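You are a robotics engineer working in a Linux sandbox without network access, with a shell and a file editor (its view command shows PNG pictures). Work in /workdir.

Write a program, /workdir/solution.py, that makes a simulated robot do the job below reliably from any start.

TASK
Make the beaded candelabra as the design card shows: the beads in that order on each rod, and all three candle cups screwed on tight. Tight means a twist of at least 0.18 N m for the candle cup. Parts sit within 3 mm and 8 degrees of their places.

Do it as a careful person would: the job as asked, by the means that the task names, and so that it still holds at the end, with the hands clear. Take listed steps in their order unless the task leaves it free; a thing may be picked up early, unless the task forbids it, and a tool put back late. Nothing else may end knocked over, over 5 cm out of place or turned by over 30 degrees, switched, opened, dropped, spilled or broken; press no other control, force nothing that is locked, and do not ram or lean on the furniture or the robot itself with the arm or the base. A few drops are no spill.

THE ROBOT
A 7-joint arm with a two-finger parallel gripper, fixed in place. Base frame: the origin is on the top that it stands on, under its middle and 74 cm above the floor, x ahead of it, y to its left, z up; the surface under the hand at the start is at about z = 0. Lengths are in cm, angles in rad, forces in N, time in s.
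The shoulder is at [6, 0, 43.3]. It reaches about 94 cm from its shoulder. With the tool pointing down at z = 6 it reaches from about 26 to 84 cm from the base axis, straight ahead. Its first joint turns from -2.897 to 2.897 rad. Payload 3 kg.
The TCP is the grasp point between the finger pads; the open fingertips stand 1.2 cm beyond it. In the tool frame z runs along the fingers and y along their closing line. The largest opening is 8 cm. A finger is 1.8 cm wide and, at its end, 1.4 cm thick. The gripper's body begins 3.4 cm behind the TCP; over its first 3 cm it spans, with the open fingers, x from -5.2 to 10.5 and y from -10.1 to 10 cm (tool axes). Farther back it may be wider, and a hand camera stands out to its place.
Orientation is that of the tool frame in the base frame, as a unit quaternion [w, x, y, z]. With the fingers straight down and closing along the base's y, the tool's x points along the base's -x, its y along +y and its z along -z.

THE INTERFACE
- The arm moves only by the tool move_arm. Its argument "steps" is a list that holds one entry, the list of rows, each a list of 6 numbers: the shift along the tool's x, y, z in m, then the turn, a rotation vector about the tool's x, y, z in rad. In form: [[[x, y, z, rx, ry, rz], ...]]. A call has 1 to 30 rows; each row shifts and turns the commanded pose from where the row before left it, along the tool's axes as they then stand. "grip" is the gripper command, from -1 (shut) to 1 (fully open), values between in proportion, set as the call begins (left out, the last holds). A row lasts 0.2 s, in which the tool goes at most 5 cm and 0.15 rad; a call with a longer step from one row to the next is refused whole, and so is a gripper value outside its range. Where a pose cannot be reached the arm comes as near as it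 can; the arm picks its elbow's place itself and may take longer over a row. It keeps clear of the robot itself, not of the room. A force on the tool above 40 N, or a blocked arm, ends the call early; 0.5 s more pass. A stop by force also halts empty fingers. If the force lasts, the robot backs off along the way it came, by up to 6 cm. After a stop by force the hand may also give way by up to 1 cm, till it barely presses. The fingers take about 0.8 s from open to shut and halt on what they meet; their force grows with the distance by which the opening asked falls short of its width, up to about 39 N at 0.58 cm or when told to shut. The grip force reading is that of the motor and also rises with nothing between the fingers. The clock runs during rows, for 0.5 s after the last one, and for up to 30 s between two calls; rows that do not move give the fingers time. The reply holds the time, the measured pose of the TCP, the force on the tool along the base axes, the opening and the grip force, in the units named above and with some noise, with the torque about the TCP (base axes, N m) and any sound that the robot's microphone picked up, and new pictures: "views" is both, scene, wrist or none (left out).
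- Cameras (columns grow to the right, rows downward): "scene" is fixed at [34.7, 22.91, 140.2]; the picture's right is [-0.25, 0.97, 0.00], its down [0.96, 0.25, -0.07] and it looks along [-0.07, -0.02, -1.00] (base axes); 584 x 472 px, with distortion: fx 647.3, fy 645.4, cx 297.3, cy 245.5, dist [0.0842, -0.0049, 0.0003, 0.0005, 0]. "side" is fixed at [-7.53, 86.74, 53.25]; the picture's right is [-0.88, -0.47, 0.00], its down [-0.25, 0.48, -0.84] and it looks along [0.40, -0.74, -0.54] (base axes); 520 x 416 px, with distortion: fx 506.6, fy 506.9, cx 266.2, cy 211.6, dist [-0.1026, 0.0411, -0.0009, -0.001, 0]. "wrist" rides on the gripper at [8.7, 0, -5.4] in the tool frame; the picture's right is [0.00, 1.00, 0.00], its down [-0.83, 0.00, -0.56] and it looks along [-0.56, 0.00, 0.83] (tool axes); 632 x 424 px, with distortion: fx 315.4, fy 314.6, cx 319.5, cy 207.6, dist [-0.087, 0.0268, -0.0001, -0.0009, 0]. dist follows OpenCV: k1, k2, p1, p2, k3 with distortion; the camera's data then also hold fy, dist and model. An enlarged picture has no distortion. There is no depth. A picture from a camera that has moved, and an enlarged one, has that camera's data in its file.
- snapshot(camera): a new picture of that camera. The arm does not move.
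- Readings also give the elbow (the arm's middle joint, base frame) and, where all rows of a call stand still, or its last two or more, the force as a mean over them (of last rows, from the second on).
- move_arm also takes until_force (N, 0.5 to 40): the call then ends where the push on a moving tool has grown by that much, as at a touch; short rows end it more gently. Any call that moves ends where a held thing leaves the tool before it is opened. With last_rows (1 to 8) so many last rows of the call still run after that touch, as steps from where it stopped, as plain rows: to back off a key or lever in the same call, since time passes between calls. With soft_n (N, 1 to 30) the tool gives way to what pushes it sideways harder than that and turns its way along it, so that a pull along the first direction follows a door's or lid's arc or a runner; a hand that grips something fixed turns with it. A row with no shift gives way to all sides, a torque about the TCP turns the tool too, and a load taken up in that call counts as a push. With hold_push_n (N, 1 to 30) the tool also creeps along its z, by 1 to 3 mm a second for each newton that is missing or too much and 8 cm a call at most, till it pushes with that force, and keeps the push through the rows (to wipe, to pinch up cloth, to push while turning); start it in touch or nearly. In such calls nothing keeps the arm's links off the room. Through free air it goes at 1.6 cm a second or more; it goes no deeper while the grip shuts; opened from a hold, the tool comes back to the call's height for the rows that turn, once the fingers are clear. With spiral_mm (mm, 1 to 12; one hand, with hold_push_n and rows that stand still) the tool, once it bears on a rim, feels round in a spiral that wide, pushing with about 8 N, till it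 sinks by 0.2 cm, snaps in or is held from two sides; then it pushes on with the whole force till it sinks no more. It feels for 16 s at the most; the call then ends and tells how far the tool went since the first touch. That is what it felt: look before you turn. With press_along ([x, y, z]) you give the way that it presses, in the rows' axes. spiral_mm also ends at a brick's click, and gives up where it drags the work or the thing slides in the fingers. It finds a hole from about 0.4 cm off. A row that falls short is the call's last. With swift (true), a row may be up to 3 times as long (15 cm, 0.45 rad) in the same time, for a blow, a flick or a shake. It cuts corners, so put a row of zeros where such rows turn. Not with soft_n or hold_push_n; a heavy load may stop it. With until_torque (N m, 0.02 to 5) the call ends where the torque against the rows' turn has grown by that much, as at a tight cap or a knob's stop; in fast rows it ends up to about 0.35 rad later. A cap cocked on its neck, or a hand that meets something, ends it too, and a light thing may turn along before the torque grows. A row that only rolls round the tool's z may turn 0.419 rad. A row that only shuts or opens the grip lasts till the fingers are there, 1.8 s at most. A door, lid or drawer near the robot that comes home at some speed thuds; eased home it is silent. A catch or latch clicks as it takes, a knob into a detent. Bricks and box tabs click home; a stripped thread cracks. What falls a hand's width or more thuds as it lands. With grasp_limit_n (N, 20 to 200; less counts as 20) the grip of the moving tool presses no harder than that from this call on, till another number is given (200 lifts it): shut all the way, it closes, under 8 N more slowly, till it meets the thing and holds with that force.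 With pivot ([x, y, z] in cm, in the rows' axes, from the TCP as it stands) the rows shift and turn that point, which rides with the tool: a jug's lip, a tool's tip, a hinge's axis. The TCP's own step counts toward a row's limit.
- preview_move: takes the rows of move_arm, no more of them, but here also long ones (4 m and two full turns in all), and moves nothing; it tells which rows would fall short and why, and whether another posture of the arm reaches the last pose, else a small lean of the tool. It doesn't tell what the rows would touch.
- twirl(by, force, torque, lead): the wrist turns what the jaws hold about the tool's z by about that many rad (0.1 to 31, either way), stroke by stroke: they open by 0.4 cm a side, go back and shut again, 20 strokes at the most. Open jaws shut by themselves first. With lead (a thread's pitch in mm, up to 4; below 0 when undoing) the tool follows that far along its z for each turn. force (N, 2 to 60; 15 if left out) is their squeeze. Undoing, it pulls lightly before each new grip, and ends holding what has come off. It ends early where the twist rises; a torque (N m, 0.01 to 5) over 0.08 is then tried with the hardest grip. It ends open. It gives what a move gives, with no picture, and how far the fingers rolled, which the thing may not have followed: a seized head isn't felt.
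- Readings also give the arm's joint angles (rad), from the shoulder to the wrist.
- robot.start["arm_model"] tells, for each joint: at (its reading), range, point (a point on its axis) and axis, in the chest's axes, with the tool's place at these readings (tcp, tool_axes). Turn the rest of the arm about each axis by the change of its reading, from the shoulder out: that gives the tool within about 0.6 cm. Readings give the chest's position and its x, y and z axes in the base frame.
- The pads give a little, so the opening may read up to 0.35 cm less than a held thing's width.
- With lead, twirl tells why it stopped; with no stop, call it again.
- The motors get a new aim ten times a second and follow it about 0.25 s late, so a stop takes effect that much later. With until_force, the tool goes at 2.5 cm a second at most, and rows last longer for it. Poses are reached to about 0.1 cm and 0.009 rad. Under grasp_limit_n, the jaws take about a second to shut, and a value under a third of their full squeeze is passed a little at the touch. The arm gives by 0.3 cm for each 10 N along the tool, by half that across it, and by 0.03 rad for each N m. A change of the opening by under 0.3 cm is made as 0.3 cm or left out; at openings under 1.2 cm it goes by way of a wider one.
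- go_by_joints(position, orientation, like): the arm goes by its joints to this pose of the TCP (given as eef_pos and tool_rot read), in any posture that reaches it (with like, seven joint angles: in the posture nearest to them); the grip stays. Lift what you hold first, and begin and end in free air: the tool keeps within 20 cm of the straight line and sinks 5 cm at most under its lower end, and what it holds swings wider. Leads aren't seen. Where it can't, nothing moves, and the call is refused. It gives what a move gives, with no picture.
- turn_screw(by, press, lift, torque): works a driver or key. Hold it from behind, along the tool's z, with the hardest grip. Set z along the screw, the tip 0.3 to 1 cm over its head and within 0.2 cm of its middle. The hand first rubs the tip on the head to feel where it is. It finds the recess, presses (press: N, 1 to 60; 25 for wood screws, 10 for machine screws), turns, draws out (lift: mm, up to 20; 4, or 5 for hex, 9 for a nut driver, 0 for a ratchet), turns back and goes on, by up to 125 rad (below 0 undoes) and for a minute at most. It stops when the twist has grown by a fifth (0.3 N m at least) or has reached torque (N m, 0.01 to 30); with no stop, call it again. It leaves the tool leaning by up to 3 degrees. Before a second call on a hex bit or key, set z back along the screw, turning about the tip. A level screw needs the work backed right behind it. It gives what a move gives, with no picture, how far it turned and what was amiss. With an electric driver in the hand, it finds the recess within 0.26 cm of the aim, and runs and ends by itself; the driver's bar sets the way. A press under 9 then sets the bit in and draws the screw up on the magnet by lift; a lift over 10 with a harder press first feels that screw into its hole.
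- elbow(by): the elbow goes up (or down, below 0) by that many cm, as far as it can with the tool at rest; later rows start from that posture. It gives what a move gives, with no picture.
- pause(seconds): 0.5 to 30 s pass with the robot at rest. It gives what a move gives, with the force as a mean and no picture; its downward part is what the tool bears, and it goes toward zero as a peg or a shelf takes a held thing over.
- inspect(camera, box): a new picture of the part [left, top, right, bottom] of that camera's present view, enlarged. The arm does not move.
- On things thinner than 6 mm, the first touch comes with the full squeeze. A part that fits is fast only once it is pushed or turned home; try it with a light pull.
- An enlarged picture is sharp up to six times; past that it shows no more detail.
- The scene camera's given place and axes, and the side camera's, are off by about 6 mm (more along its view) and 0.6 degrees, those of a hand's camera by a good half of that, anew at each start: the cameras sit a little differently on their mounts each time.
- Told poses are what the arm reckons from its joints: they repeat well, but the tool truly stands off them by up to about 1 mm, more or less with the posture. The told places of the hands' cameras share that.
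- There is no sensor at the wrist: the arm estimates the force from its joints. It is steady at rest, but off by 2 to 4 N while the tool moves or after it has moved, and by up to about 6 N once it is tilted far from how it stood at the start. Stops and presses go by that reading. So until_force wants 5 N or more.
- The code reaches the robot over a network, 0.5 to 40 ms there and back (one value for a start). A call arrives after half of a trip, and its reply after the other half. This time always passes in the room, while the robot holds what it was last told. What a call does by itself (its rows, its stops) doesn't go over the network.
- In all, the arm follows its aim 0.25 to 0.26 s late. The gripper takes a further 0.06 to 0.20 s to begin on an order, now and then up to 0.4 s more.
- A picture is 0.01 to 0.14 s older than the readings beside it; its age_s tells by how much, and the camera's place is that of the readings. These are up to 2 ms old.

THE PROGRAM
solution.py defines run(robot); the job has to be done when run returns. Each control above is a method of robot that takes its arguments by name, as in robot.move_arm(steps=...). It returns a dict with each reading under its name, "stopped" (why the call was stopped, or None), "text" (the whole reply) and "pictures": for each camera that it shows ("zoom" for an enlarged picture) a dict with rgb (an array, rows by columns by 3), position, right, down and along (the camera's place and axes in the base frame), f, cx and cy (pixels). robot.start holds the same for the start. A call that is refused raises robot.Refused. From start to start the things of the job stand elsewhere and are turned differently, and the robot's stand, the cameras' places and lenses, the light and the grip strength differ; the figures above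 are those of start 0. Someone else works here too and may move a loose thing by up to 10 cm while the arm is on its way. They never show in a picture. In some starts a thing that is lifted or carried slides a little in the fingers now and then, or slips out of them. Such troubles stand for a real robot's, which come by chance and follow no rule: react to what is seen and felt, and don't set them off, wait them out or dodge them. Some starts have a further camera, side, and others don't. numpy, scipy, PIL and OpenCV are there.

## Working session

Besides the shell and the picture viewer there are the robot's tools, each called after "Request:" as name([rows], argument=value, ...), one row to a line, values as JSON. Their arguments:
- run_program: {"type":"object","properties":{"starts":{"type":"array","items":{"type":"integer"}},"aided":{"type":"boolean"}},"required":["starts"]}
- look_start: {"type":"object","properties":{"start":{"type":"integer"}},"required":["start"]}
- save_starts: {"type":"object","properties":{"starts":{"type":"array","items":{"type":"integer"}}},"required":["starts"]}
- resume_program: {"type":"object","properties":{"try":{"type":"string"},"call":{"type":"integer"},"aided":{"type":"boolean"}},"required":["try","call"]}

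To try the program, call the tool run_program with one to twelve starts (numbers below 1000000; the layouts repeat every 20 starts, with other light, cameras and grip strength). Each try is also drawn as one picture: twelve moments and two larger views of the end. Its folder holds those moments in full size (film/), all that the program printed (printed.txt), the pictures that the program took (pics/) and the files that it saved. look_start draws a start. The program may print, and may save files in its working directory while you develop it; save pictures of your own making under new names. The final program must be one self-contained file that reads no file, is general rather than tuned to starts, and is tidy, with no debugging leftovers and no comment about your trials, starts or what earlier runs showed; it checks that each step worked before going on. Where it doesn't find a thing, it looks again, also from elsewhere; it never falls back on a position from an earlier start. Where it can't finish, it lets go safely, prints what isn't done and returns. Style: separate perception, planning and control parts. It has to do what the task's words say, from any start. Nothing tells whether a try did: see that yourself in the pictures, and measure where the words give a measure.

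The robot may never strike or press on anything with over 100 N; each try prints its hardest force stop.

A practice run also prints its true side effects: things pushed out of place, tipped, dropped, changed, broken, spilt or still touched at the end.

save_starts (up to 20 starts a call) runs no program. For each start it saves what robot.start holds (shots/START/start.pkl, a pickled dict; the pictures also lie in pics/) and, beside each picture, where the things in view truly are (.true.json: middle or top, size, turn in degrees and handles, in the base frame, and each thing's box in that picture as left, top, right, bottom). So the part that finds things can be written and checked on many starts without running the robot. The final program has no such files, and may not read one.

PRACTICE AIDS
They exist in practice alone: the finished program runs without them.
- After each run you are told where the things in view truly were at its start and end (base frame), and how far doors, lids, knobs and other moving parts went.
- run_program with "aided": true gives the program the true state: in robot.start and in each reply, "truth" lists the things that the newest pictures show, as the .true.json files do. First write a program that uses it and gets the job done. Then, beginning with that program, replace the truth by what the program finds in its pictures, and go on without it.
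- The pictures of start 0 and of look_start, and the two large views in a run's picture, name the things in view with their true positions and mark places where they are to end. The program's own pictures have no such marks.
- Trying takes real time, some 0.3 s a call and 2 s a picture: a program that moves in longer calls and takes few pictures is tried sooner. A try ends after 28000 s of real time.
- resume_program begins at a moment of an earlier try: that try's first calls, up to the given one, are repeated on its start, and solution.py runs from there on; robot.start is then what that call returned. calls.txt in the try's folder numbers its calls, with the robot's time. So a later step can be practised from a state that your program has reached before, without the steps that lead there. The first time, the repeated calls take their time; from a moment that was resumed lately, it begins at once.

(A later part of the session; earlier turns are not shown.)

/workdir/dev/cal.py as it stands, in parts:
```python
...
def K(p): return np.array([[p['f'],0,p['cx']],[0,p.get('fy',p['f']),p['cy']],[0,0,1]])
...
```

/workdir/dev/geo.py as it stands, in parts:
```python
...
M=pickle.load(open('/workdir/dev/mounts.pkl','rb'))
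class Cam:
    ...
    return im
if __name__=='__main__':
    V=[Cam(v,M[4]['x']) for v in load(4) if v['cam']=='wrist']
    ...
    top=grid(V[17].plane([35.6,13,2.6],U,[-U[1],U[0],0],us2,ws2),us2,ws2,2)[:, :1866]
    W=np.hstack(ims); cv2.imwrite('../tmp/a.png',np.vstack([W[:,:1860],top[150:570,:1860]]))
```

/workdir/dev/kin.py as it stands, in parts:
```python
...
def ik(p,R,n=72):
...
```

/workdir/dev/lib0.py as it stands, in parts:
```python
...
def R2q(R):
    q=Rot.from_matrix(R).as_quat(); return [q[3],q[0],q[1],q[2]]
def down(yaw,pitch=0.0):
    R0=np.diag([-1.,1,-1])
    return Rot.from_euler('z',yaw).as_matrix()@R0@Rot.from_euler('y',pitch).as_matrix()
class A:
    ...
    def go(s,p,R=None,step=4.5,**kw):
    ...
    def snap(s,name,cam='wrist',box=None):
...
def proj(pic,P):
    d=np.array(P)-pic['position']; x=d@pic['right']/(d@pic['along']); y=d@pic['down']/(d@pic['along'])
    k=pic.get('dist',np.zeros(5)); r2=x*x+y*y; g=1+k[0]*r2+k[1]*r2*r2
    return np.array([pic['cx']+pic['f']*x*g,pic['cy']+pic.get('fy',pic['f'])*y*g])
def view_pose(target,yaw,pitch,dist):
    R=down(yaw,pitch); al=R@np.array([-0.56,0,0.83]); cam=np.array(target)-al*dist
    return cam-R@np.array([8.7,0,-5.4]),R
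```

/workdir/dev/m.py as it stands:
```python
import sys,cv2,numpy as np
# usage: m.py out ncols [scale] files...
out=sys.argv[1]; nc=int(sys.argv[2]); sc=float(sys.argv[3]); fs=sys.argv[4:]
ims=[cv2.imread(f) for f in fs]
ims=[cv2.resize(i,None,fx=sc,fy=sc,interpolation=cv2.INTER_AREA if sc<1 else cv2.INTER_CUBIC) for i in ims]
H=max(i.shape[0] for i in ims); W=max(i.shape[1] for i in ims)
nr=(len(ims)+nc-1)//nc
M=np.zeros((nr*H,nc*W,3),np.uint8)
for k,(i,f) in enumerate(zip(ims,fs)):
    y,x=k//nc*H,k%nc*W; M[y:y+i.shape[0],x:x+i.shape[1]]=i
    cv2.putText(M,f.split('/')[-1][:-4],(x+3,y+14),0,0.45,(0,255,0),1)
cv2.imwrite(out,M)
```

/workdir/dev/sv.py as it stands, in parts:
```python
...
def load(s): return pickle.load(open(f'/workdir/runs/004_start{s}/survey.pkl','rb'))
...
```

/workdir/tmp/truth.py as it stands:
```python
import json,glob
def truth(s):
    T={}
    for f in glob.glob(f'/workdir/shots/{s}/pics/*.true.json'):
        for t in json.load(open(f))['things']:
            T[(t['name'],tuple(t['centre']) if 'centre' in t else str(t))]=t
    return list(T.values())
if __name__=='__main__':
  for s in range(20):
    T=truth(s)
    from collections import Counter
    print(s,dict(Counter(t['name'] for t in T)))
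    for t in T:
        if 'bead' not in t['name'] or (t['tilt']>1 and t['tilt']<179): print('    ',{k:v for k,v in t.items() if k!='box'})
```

View /workdir/tmp/a.png

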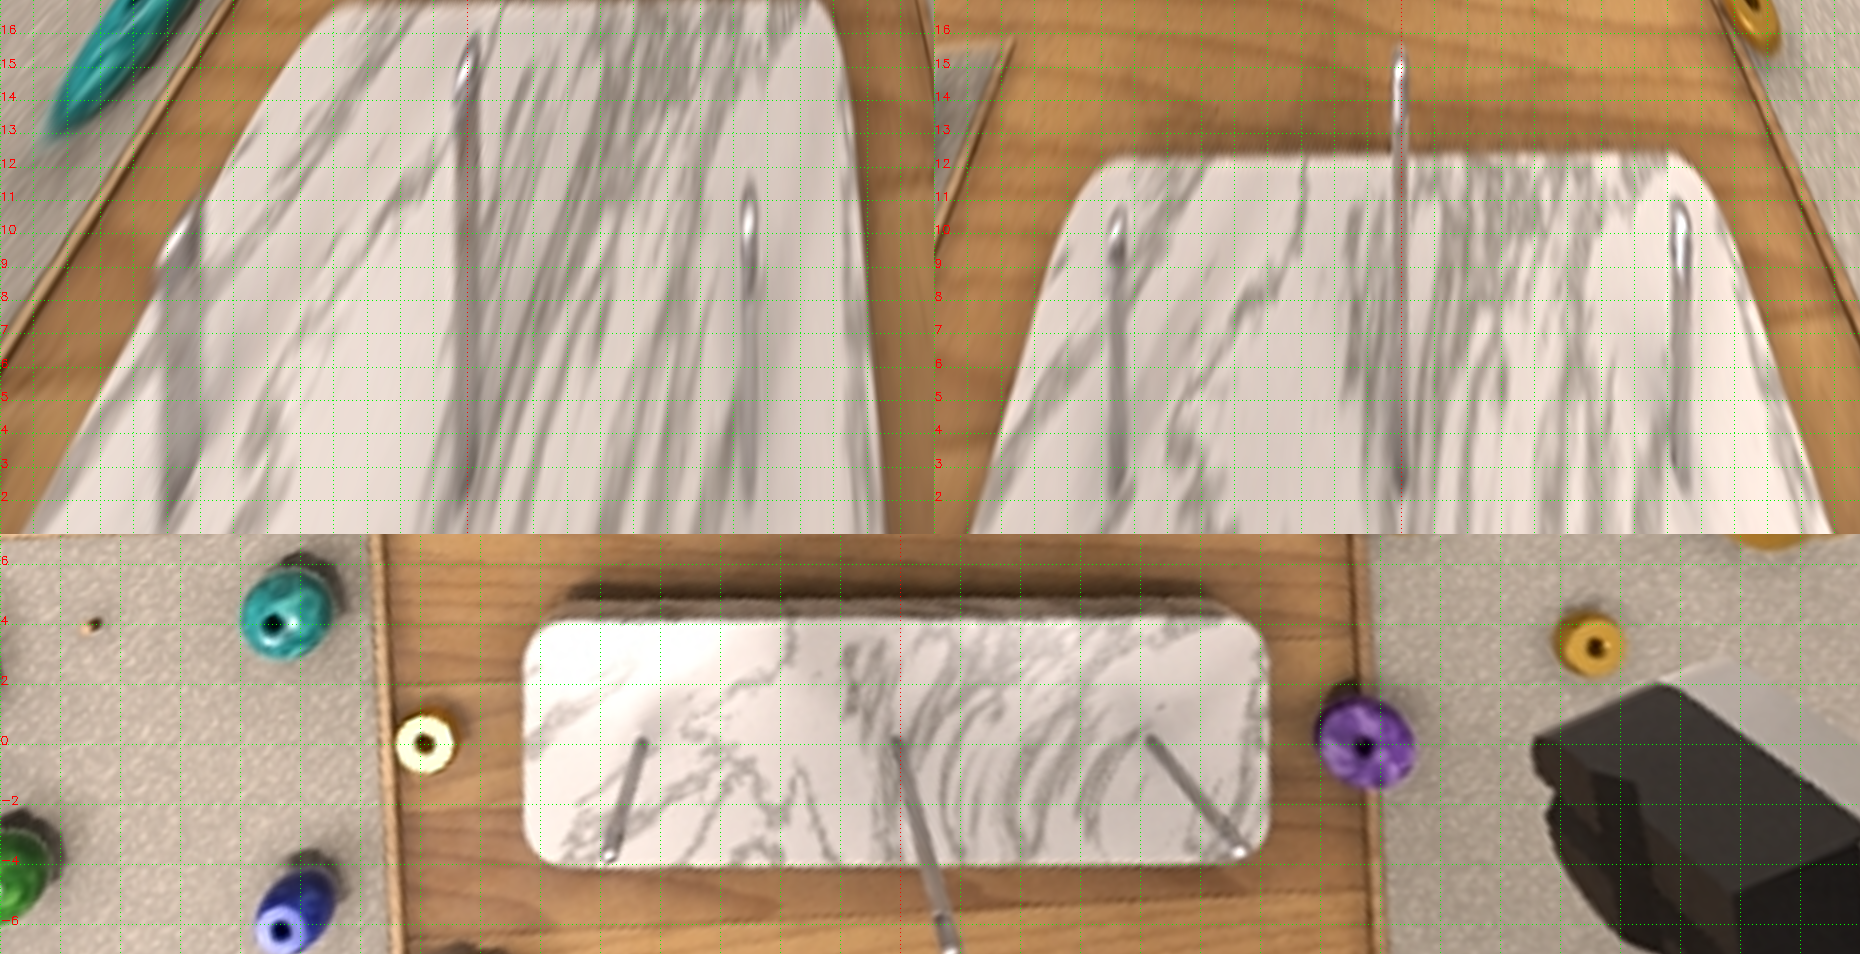

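```bash
cd /workdir/dev; cat > ortho.py <<'E'
from geo import *
import sys
xs=np.arange(-10,90,.15); ys=np.arange(-55,70,.15)
FM=np.ones((424,632),np.uint8); cv2.fillPoly(FM,[np.array([[0,424],[0,385],[120,325],[135,285],[215,285],[215,385],[150,400],[130,424]]),np.array([[632,424],[632,385],[520,325],[500,285],[425,285],[425,385],[490,400],[510,424]])],0)
def warp(c,z):
    X,Y=np.meshgrid(xs,ys,indexing='ij'); P=(np.stack([X,Y,0*X+z],-1)-c.c)@c.A
    n=P[...,:2]/np.maximum(P[...,2:],1); r2=(n*n).sum(-1,keepdims=True); uv=(n*(1+c.d[0]*r2+c.d[1]*r2*r2)*[c.K[0,0],c.K[1,1]]+c.K[:2,2]).astype(np.float32)
    ok=cv2.remap(FM,uv,None,cv2.INTER_NEAREST)>0
    return cv2.remap(c.rgb,uv,None,cv2.INTER_LINEAR),ok&(P[...,2]>1)
if __name__=='__main__':
  out=[]
  for s in (4,8):
    V=[Cam(v,M[s]['x']) for v in load(s) if v['cam']=='wrist']
    S=[]
    for c in V:
        im,ok=warp(c,1.6); im=im.astype(np.float32); im[~ok]=np.nan; S.append(im)
    m=np.nan_to_num(np.nanmedian(S,0)).astype(np.uint8)[:,:,::-1].copy()
    for x in range(0,90,10): cv2.putText(m,str(x),(0,int((x+10)/.15)),0,.4,(0,255,0)); m[int((x+10)/.15),::8]=(0,255,0)
    for y in range(-50,70,10): cv2.putText(m,str(y),(int((y+55)/.15),10),0,.4,(0,255,0)); m[::8,int((y+55)/.15)]=(0,255,0)
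    out.append(m)
  cv2.imwrite('../tmp/a.png',np.hstack(out))
E
python3 ortho.py 2>/dev/null
```

```text
(no output)
```

View /workdir/tmp/a.png

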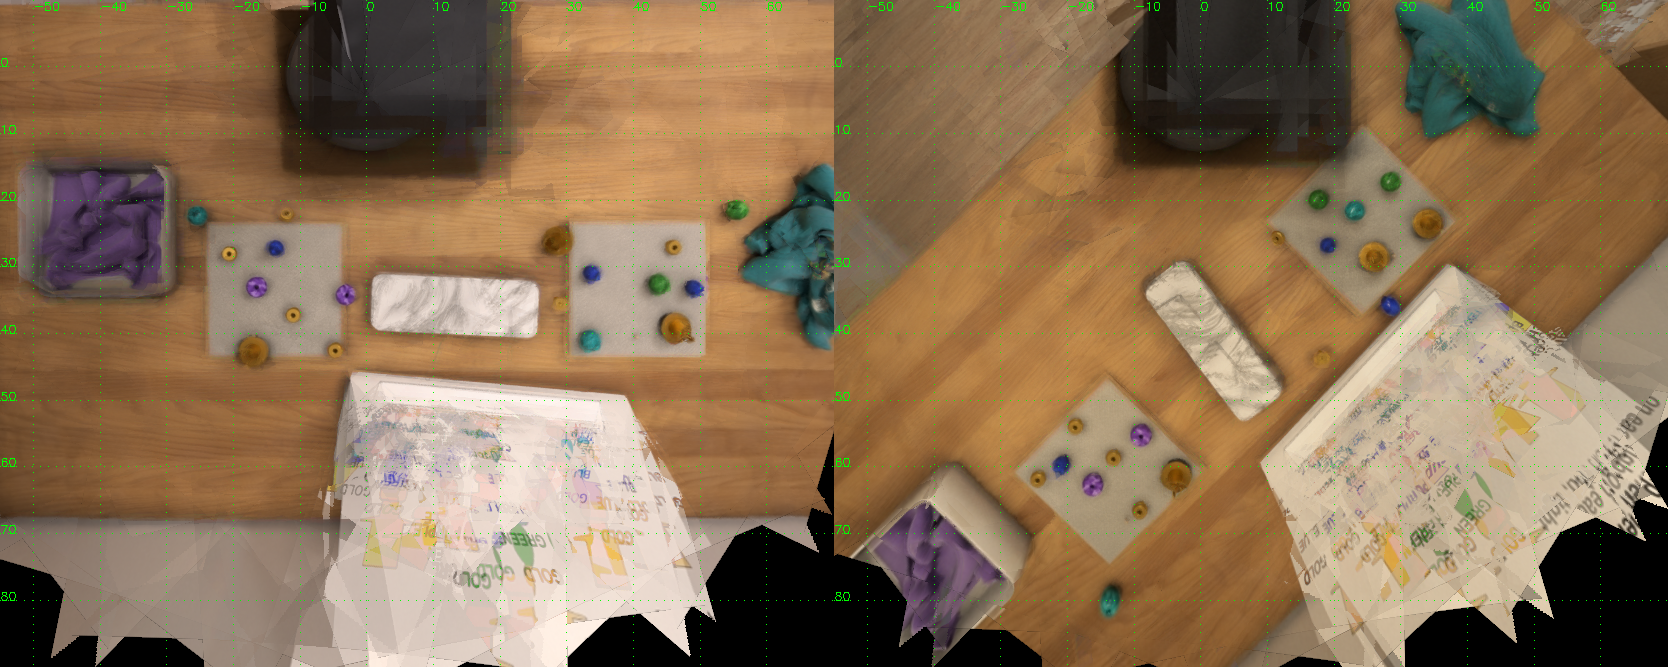

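```bash
cd /workdir; cat > dev/mk.sh <<'E'
#!/bin/bash
# builds an experiment from the dev helpers and the body given on stdin
cd /workdir; cat dev/lib0.py > solution.py; grep -v "^import\|^from" dev/kin.py | sed '/__main__/,$d' >> solution.py; cat dev/lib1.py >> solution.py; cat >> solution.py
E
chmod +x dev/mk.sh; cat > dev/lib1.py <<'E'
def settle(a,n=2,**kw): a.last=a.r.move_arm(steps=[[[0]*6]*n],**kw); return a.last
def joints(a,p,R):
    Q=ik(np.array(p,float),R,360); q=Q[np.argmin(np.abs(Q[:,2])+np.abs(Q[:,4]))]
    a.last=a.r.go_by_joints(position=[float(x) for x in p],orientation=[float(x) for x in R2q(R)],like=[float(x) for x in q])
def fine(a,p,R):
    for i in range(4):
        a.go(p,R)
        if np.linalg.norm(a.p-p)<0.05: break
def show(a,tag):
    l=a.last; print('##',tag,l['eef_pos'],'F',l['ft_force'],'M',l['moment'],'gap',l['finger_gap'],l['gripper_force'],l['stopped'],[t for t in l['text'].split('\n') if not t.startswith(('clock','eef_pos','tool_rot','ft_force','moment','finger_gap','gripper_force','joint','elbow','chest'))])
def zoomat(a,name,P,half=55,cam='wrist'):
    if cam=='wrist':
        R=a.R; pic=dict(position=a.p+R@[8.6,0.15,-5.4],right=R[:,1],down=R@[-.828,0,-.561],along=R@[-.561,0,.828],f=315.4,cx=319.5,cy=207.6,dist=[-.087,.0268])
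    else: pic=a.r.start['pictures'][cam]
    u=proj(pic,P); return a.snap(name,cam,box=[u[0]-half*1.3,u[1]-half,u[0]+half*1.3,min(u[1]+half,423)])
E
dev/mk.sh <<'E'
def run(robot):
    a=A(robot); rod=np.array([36.05,21.56,10.4])
    a.go(a.p+[0,0,5])
    for k,(yaw,pitch,d) in enumerate([(np.radians(-20),0,16),(np.radians(-20),0.5,17)]):
        p,R=view_pose([39.2,46.5,2.5],yaw,pitch,d); joints(a,p+[0,0,12],R); a.go(p,R); settle(a); zoomat(a,'cup%d'%k,[39.2,46.5,2.5],70); a.go(p+[0,0,12],R)
    for name,c,h,yaw in [('s',[27.0,46.1,1.25],.9,0.9),('t',[40.8,33.3,2.05],2.5,0),('b',[30.8,33.5,2.1],2.6,0),('u',[35.7,29.3,.45],.9,1.5)]:
        R=down(yaw); z=max(c[2],c[2]-h/2+1.3); g=np.array([c[0],c[1],z])
        a.go([a.p[0],a.p[1],20]); a.go([c[0],c[1],20],R,grip=0.15); a.go(g+[0,0,2],R); fine(a,g,R); show(a,'at')
        settle(a,1,grip=-1,grasp_limit_n=20); show(a,'shut'); a.go(g+[0,0,17],R); settle(a); show(a,'up')
        zoomat(a,name+'_hand',a.p+[0,0,c[2]-z],70)
        R=down(np.radians(-93)); t=rod+[0,0,h/2+z-c[2]]
        a.go([t[0],t[1],19],R); fine(a,t+[0,0,1],R); settle(a); zoomat(a,name+'_over',t-[0,0,0.5],70)
        a.go(t-[0,0,min(h+0.6,2.2)],R,step=0.2,until_force=6); show(a,'down'); zoomat(a,name+'_down',a.p,70)
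        settle(a,1,grip=0.1); show(a,'open'); a.go(a.p+[0,0,4],R); show(a,'up'); zoomat(a,name+'_side',rod-[0,0,3],40,'side')
    a.snap('end')
E
```

```text
(no output)
```

Request:
run_program(starts=[4])

```text
start 4: the program ran to its end; ended at 106 s after 89 calls; force stops 5, the hardest at 178 N; side effects: none; picture: runs/005_start4/film.png
truly, at the start (base frame, cm): candelabra base middle [35.6, 13.0, 7.5], turned -93.0 degrees; spacer bead middle [27.0, 46.1, 1.3], turned -8.0 degrees; round bead middle [40.8, 33.3, 2.1], turned -40.0 degrees; barrel bead middle [33.0, 48.8, 2.1], turned 170.0 degrees; spacer bead middle [35.7, 29.3, 0.5], turned 109.0 degrees; spacer bead middle [28.0, -20.7, 1.3], turned 155.0 degrees; round bead middle [22.3, -25.5, 1.4], turned -75.0 degrees; barrel bead middle [27.1, -13.7, 2.1], turned -126.0 degrees; spacer bead middle [37.2, -11.1, 1.3], turned 98.0 degrees; spacer bead middle [22.0, -12.0, 0.7], turned 171.0 degrees; round bead middle [21.4, 55.4, 1.5], turned -64.0 degrees; disc bead middle [34.2, -3.2, 1.1], turned 15.0 degrees; barrel bead middle [30.8, 33.5, 2.1], turned 161.0 degrees; disc bead middle [33.0, -16.6, 1.4], turned -110.0 degrees; round bead middle [32.4, 43.5, 2.1], turned -144.0 degrees; spacer bead middle [42.5, -4.8, 1.3], turned 33.0 degrees
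truly, at the end (base frame, cm): candelabra base middle [35.6, 13.0, 7.5], turned -93.0 degrees; spacer bead middle [36.0, 21.6, 3.1], turned -152.0 degrees; round bead middle [36.0, 21.5, 4.8], turned -137.0 degrees; barrel bead middle [33.0, 48.8, 2.1], turned 170.0 degrees; spacer bead middle [35.7, 29.3, 0.5], turned 109.0 degrees; spacer bead middle [28.0, -20.7, 1.3], turned 155.0 degrees; round bead middle [22.3, -25.5, 1.4], turned -75.0 degrees; barrel bead middle [27.1, -13.7, 2.1], turned -126.0 degrees; spacer bead middle [37.2, -11.1, 1.3], turned 98.0 degrees; spacer bead middle [22.0, -12.0, 0.7], turned 171.0 degrees; round bead middle [21.4, 55.4, 1.5], turned -64.0 degrees; disc bead middle [34.2, -3.2, 1.1], turned 15.0 degrees; barrel bead middle [36.0, 21.5, 7.3], turned 68.0 degrees; disc bead middle [33.0, -16.6, 1.4], turned -110.0 degrees; round bead middle [32.4, 43.5, 2.1], turned -144.0 degrees; spacer bead middle [42.5, -4.8, 1.3], turned 33.0 degrees
pose is now the measured one [1.3, -0.1, 0.0] [1.168, 0.7, -0.194, 2.442, 0.806, 0.086, -1.253] 88.9
## at [35.64, 28.94, 3.71] F [1.3, -0.1, 0.0] M [0.03, 0.26, 0.11] gap 4.65 0.0 stopped in row 1: the force on the tool passed its limit at 78 N (the readings are from after the stop); the commanded pose is now the measured one ['stops so far: 5, the hardest at 178 N', 'stopped in row 1: the force on the tool passed its limit at 78 N (the readings are from after the stop); the commanded pose is now the measured one']
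## shut [35.67, 28.98, 3.85] F [1.5, 0.7, 0.2] M [-0.11, 0.23, 0.06] gap 0.0 0.1 None ['mean force: [1.06, 0.63, 0.57]', 'stops so far: 5, the hardest at 178 N']
go [35.7 29.3 18.3] -> [35.67, 29.28, 18.2] rot err [-0.0015 -0.0014 -0.0029] None [0.7, -0.2, -0.3] [1.504, 0.223, -0.644, 2.651, 0.421, 0.337, -1.028] 93.0
## up [35.68, 29.29, 18.21] F [0.8, -0.2, -0.2] M [0.03, 0.22, 0.02] gap 0.0 0.0 None ['mean force: [0.78, -0.31, -0.06]', 'stops so far: 5, the hardest at 178 N']
go [36.05 21.56 19.  ] -> [36.07, 21.58, 18.89] rot err [-0.0099  0.0017 -0.0015] None [1.2, 1.7, 0.0] [2.135, 0.405, -1.299, 2.742, 0.974, 0.468, 1.562] 99.1
go [36.05 21.56 12.7 ] -> [36.04, 21.57, 12.68] rot err [ 0.007  -0.0016 -0.0043] None [0.9, 0.4, 0.1] [1.768, 0.555, -0.876, 2.641, 1.293, 0.44, 1.325] 100.2
go [36.05 21.56 10.2 ] -> [36.01, 21.57, 11.61] rot err [0.0043 0.0013 0.0014] stopped in row 8: the force on the tool changed by as much as was asked; the commanded pose now lies on the row's line, as far along as the tool got [2.0, 1.6, 0.7] [1.728, 0.586, -0.824, 2.621, 1.36, 0.433, 1.279] 103.3
## down [36.01, 21.57, 11.61] F [2.0, 1.6, 0.7] M [-0.11, 0.27, 0.14] gap 0.0 0.0 stopped in row 8: the force on the tool changed by as much as was asked; the commanded pose now lies on the row's line, as far along as the tool got ['stops so far: 5, the hardest at 178 N', "stopped in row 8: the force on the tool changed by as much as was asked; the commanded pose now lies on the row's line, as far along as the tool got"]
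## open [36.0, 21.57, 11.62] F [1.9, 1.4, 0.7] M [-0.1, 0.23, 0.11] gap 4.41 0.1 None ['mean force: [2.0, 1.38, 0.87]', 'stops so far: 5, the hardest at 178 N']
go [36.   21.57 15.62] -> [36.01, 21.59, 15.58] rot err [-0.0014  0.0015  0.0014] None [0.4, 1.4, -0.7] [1.876, 0.45, -1.011, 2.698, 1.121, 0.421, 1.456] 105.5
## up [36.01, 21.59, 15.58] F [0.4, 1.4, -0.7] M [-0.03, 0.18, -0.09] gap 4.41 0.0 None ['stops so far: 5, the hardest at 178 N']
```

```bash
cd /workdir; R=runs/005_start4; grep "^##\|stopped" $R/printed.txt | cut -c1-170 | sed 's/\[.mean.*//; s/rot err \[[^]]*\]//' | head -26;  python3 dev/m.py tmp/a.png 4 0.75 $R/{cup0,cup1,s_hand,s_over,s_down,t_hand,t_over,t_down,b_over,b_down,b_side}.png $R/film/10*
```

```text
## at [26.99, 46.11, 2.1] F [1.0, 1.1, 1.1] M [-0.08, 0.19, 0.14] gap 4.59 0.1 None []
## shut [27.03, 46.06, 2.07] F [0.7, 0.8, 1.3] M [-0.07, 0.17, 0.09] gap 2.19 20.6 None 
## up [26.95, 46.08, 19.1] F [0.4, -0.2, 0.4] M [-0.01, 0.09, -0.01] gap 2.19 20.5 None 
go [36.05 21.56 10.2 ] -> [36.06, 21.62, 11.48]  stopped in row 8: the force on the tool changed by as much as was asked; the commanded p
## down [36.06, 21.62, 11.48] F [1.2, 0.7, 0.7] M [-0.02, 0.19, 0.05] gap 2.19 20.3 stopped in row 8: the force on the tool changed by as much as was asked; the commanded
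## open [36.05, 21.62, 11.48] F [1.1, 1.0, 0.9] M [-0.05, 0.18, 0.06] gap 4.38 0.1 None 
## up [36.03, 21.57, 15.46] F [0.7, -0.2, 0.5] M [0.14, 0.21, -0.09] gap 4.38 0.1 None []
## at [40.81, 33.3, 2.06] F [0.8, 0.4, 0.3] M [-0.05, 0.12, 0.05] gap 4.68 0.0 None []
## shut [40.81, 33.31, 2.04] F [0.9, 0.4, 0.7] M [-0.03, 0.11, 0.05] gap 2.85 20.5 None 
## up [40.91, 33.22, 19.09] F [1.1, 1.2, 0.2] M [-0.07, 0.19, -0.12] gap 2.85 20.7 None 
## down [36.03, 21.56, 9.48] F [1.2, 0.1, 0.5] M [-0.03, 0.21, 0.19] gap 2.85 20.2 None []
## open [36.03, 21.56, 9.49] F [1.2, 0.7, 1.2] M [-0.04, 0.22, 0.17] gap 4.35 0.0 None 
## up [36.1, 21.62, 13.53] F [0.7, 0.7, 0.3] M [-0.03, 0.16, -0.13] gap 4.35 0.1 None []
## at [30.78, 33.5, 2.08] F [1.6, 0.4, -0.2] M [-0.03, 0.28, 0.09] gap 4.65 0.1 None []
## shut [30.79, 33.54, 2.17] F [-0.5, 1.7, 3.1] M [-0.09, 0.09, -0.02] gap 2.28 20.6 None 
## up [30.76, 33.43, 19.07] F [0.6, 1.3, -0.1] M [-0.08, 0.21, -0.15] gap 2.25 20.2 None 
go [36.05 21.56  9.5 ] -> [36.02, 21.59, 10.22]  stopped in row 15: the force on the tool changed by as much as was asked; the commanded 
## down [36.02, 21.59, 10.22] F [0.2, 1.4, 1.0] M [-0.06, 0.07, 0.04] gap 2.25 20.6 stopped in row 15: the force on the tool changed by as much as was asked; the commande
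## open [36.02, 21.59, 10.22] F [0.4, 1.3, 1.2] M [-0.07, 0.08, 0.03] gap 4.35 0.1 None 
## up [35.98, 21.54, 14.27] F [-0.1, 0.8, 0.1] M [-0.1, 0.17, -0.14] gap 4.35 0.1 None []
go [35.7 29.3  3.3] -> [35.63, 29.24, 4.26]  stopped in row 4: the force on the tool passed its limit at 178 N (the readings are from after 
go [35.7 29.3  1.3] -> [35.88, 29.09, 4.05]  stopped in row 1: the force on the tool passed its limit at 56 N (the readings are from after t
go [35.7 29.3  1.3] -> [35.84, 29.06, 4.01]  stopped in row 1: the force on the tool passed its limit at 56 N (the readings are from after t
go [35.7 29.3  1.3] -> [35.79, 28.92, 3.85]  stopped in row 1: the force on the tool passed its limit at 81 N (the readings are from after t
go [35.7 29.3  1.3] -> [35.64, 28.94, 3.71]  stopped in row 1: the force on the tool passed its limit at 78 N (the readings are from after t
## at [35.64, 28.94, 3.71] F [1.3, -0.1, 0.0] M [0.03, 0.26, 0.11] gap 4.65 0.0 stopped in row 1: the force on the tool passed its limit at 78 N (the readings are from af
```

View /workdir/tmp/a.png

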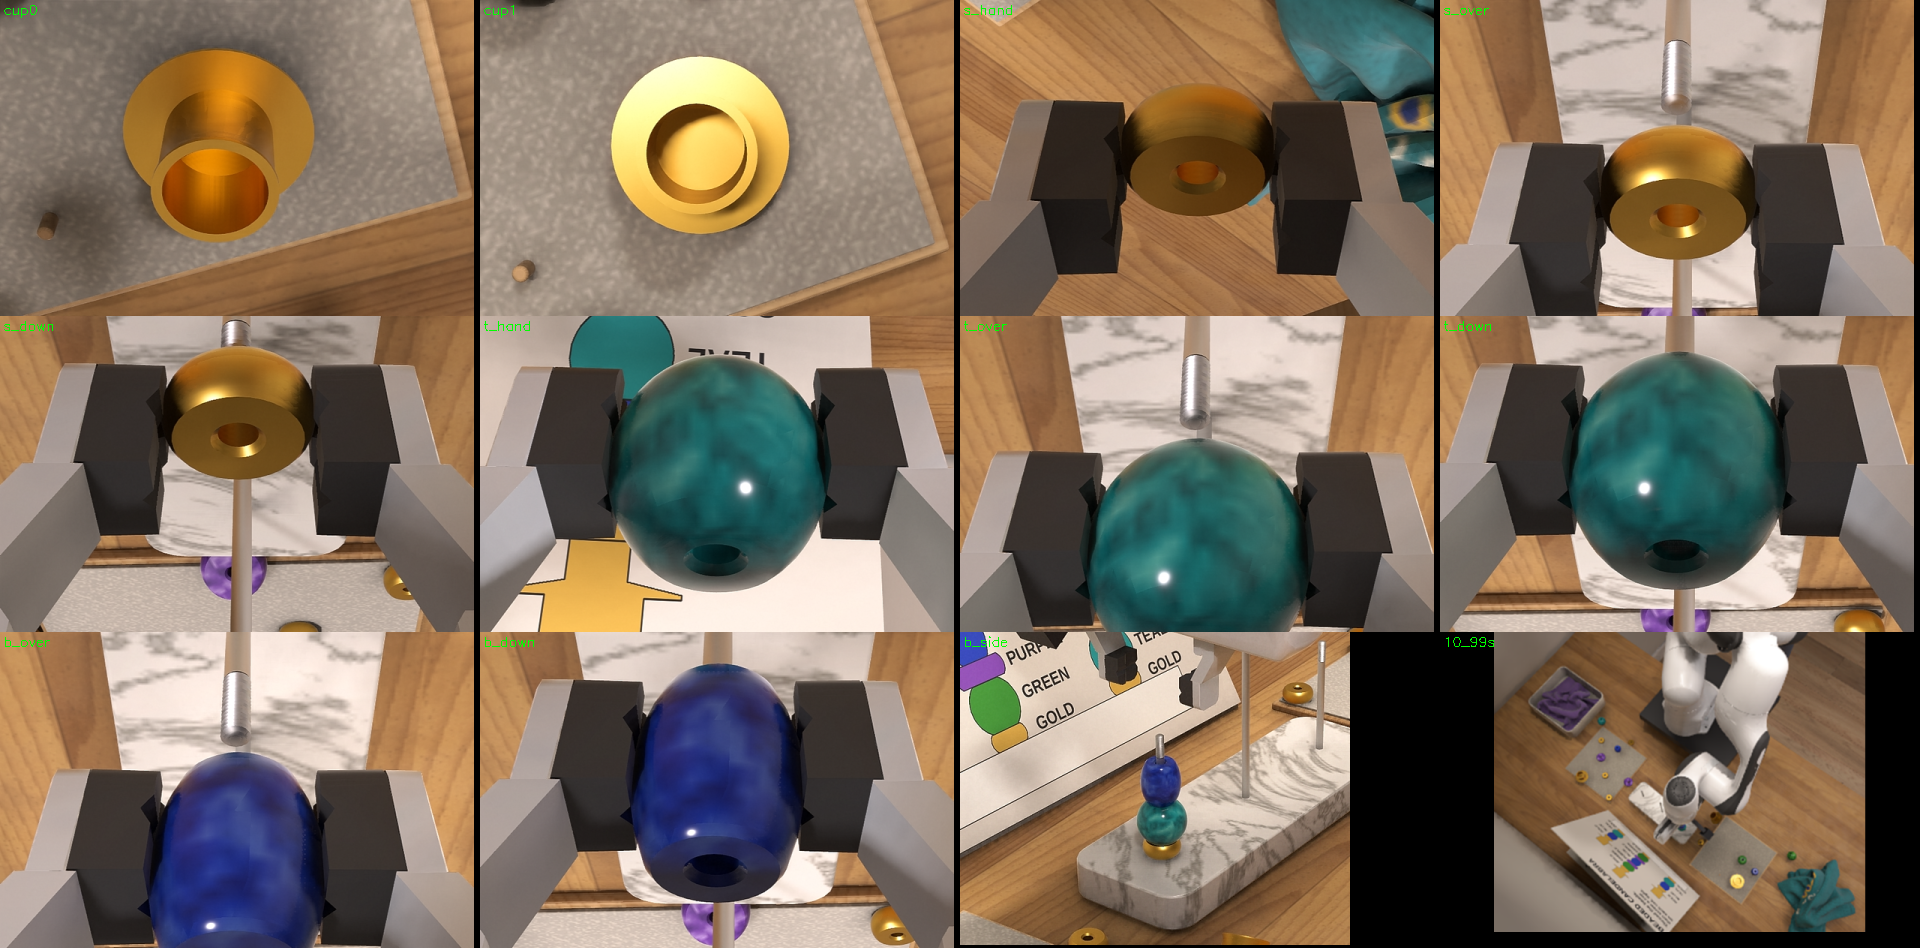

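```bash
cd /workdir/dev; cat > col.py <<'E'
from ortho import *
import sys; sys.path.insert(0,'../tmp')
from truth import truth
rows=[]
for s in [0,2,4,8,13,15,6]:
    V=[Cam(v,M[s]['x']) for v in load(s) if v['cam']=='wrist']
    G=[];Wd=[]
    for c in V:
        im=c.rgb.astype(float)+4
        L=np.dstack([np.log(im[...,0]/im[...,1]),np.log(im[...,1]/im[...,2])])
        for t in truth(s):
            if t['name']=='spacer bead':
                a=np.linspace(0,6.28,12); uv=c.proj(np.array(t['centre'])+np.c_[.75*np.cos(a),.75*np.sin(a),0*a+.2]).round().astype(int)
                if (uv>0).all() and (uv<[631,280]).all() and (np.array(t['centre'])-c.c)@c.A[:,2]>10: G+=list(L[uv[:,1],uv[:,0]])
        w=L[:280:5,::5].reshape(-1,2); Wd+=list(w[(w[:,1]>.35)&(w[:,0]>.2)])
    G=np.array(G);Wd=np.array(Wd)
    print(s,'wood',np.percentile(Wd,[5,50,95],0).T.round(2).tolist(),'gold',np.percentile(G,[10,50,90],0).T.round(2).tolist())
    m=np.median(Wd,0); H=np.zeros((300,260,3),np.uint8)
    for D,ch in ((Wd,0),(G,2)):
        h=np.histogram2d(D[:,1],D[:,0],[np.linspace(0,2,301),np.linspace(-.1,1,261)])[0]; h=cv2.GaussianBlur(h,(0,0),1.5); H[...,ch]=255*(h/h.max())**.4
    H[...,1]=H[...,0]//2; H[::75]=80; H[:,24::59]=80; rows.append(H)
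cv2.imwrite('../tmp/a.png',np.hstack(rows))
E
python3 col.py
```

```text
0 wood [[0.26, 0.31, 0.37], [0.37, 0.46, 0.54]] gold [[0.06, 0.27, 0.31], [0.44, 0.83, 0.93]]
2 wood [[0.3, 0.34, 0.4], [0.41, 0.5, 0.59]] gold [[0.11, 0.29, 0.34], [0.58, 0.84, 0.95]]
4 wood [[0.28, 0.33, 0.39], [0.37, 0.44, 0.53]] gold [[0.0, 0.29, 0.33], [0.34, 0.84, 0.92]]
8 wood [[0.28, 0.34, 0.39], [0.41, 0.54, 0.64]] gold [[0.26, 0.32, 0.36], [0.78, 0.98, 1.1]]
13 wood [[0.27, 0.32, 0.38], [0.39, 0.48, 0.57]] gold [[0.17, 0.29, 0.34], [0.68, 0.9, 0.99]]
15 wood [[0.27, 0.31, 0.37], [0.38, 0.47, 0.54]] gold [[0.06, 0.28, 0.32], [0.48, 0.86, 0.95]]
6 wood [[0.28, 0.33, 0.4], [0.39, 0.48, 0.59]] gold [[0.04, 0.29, 0.37], [0.46, 0.88, 1.03]]
```

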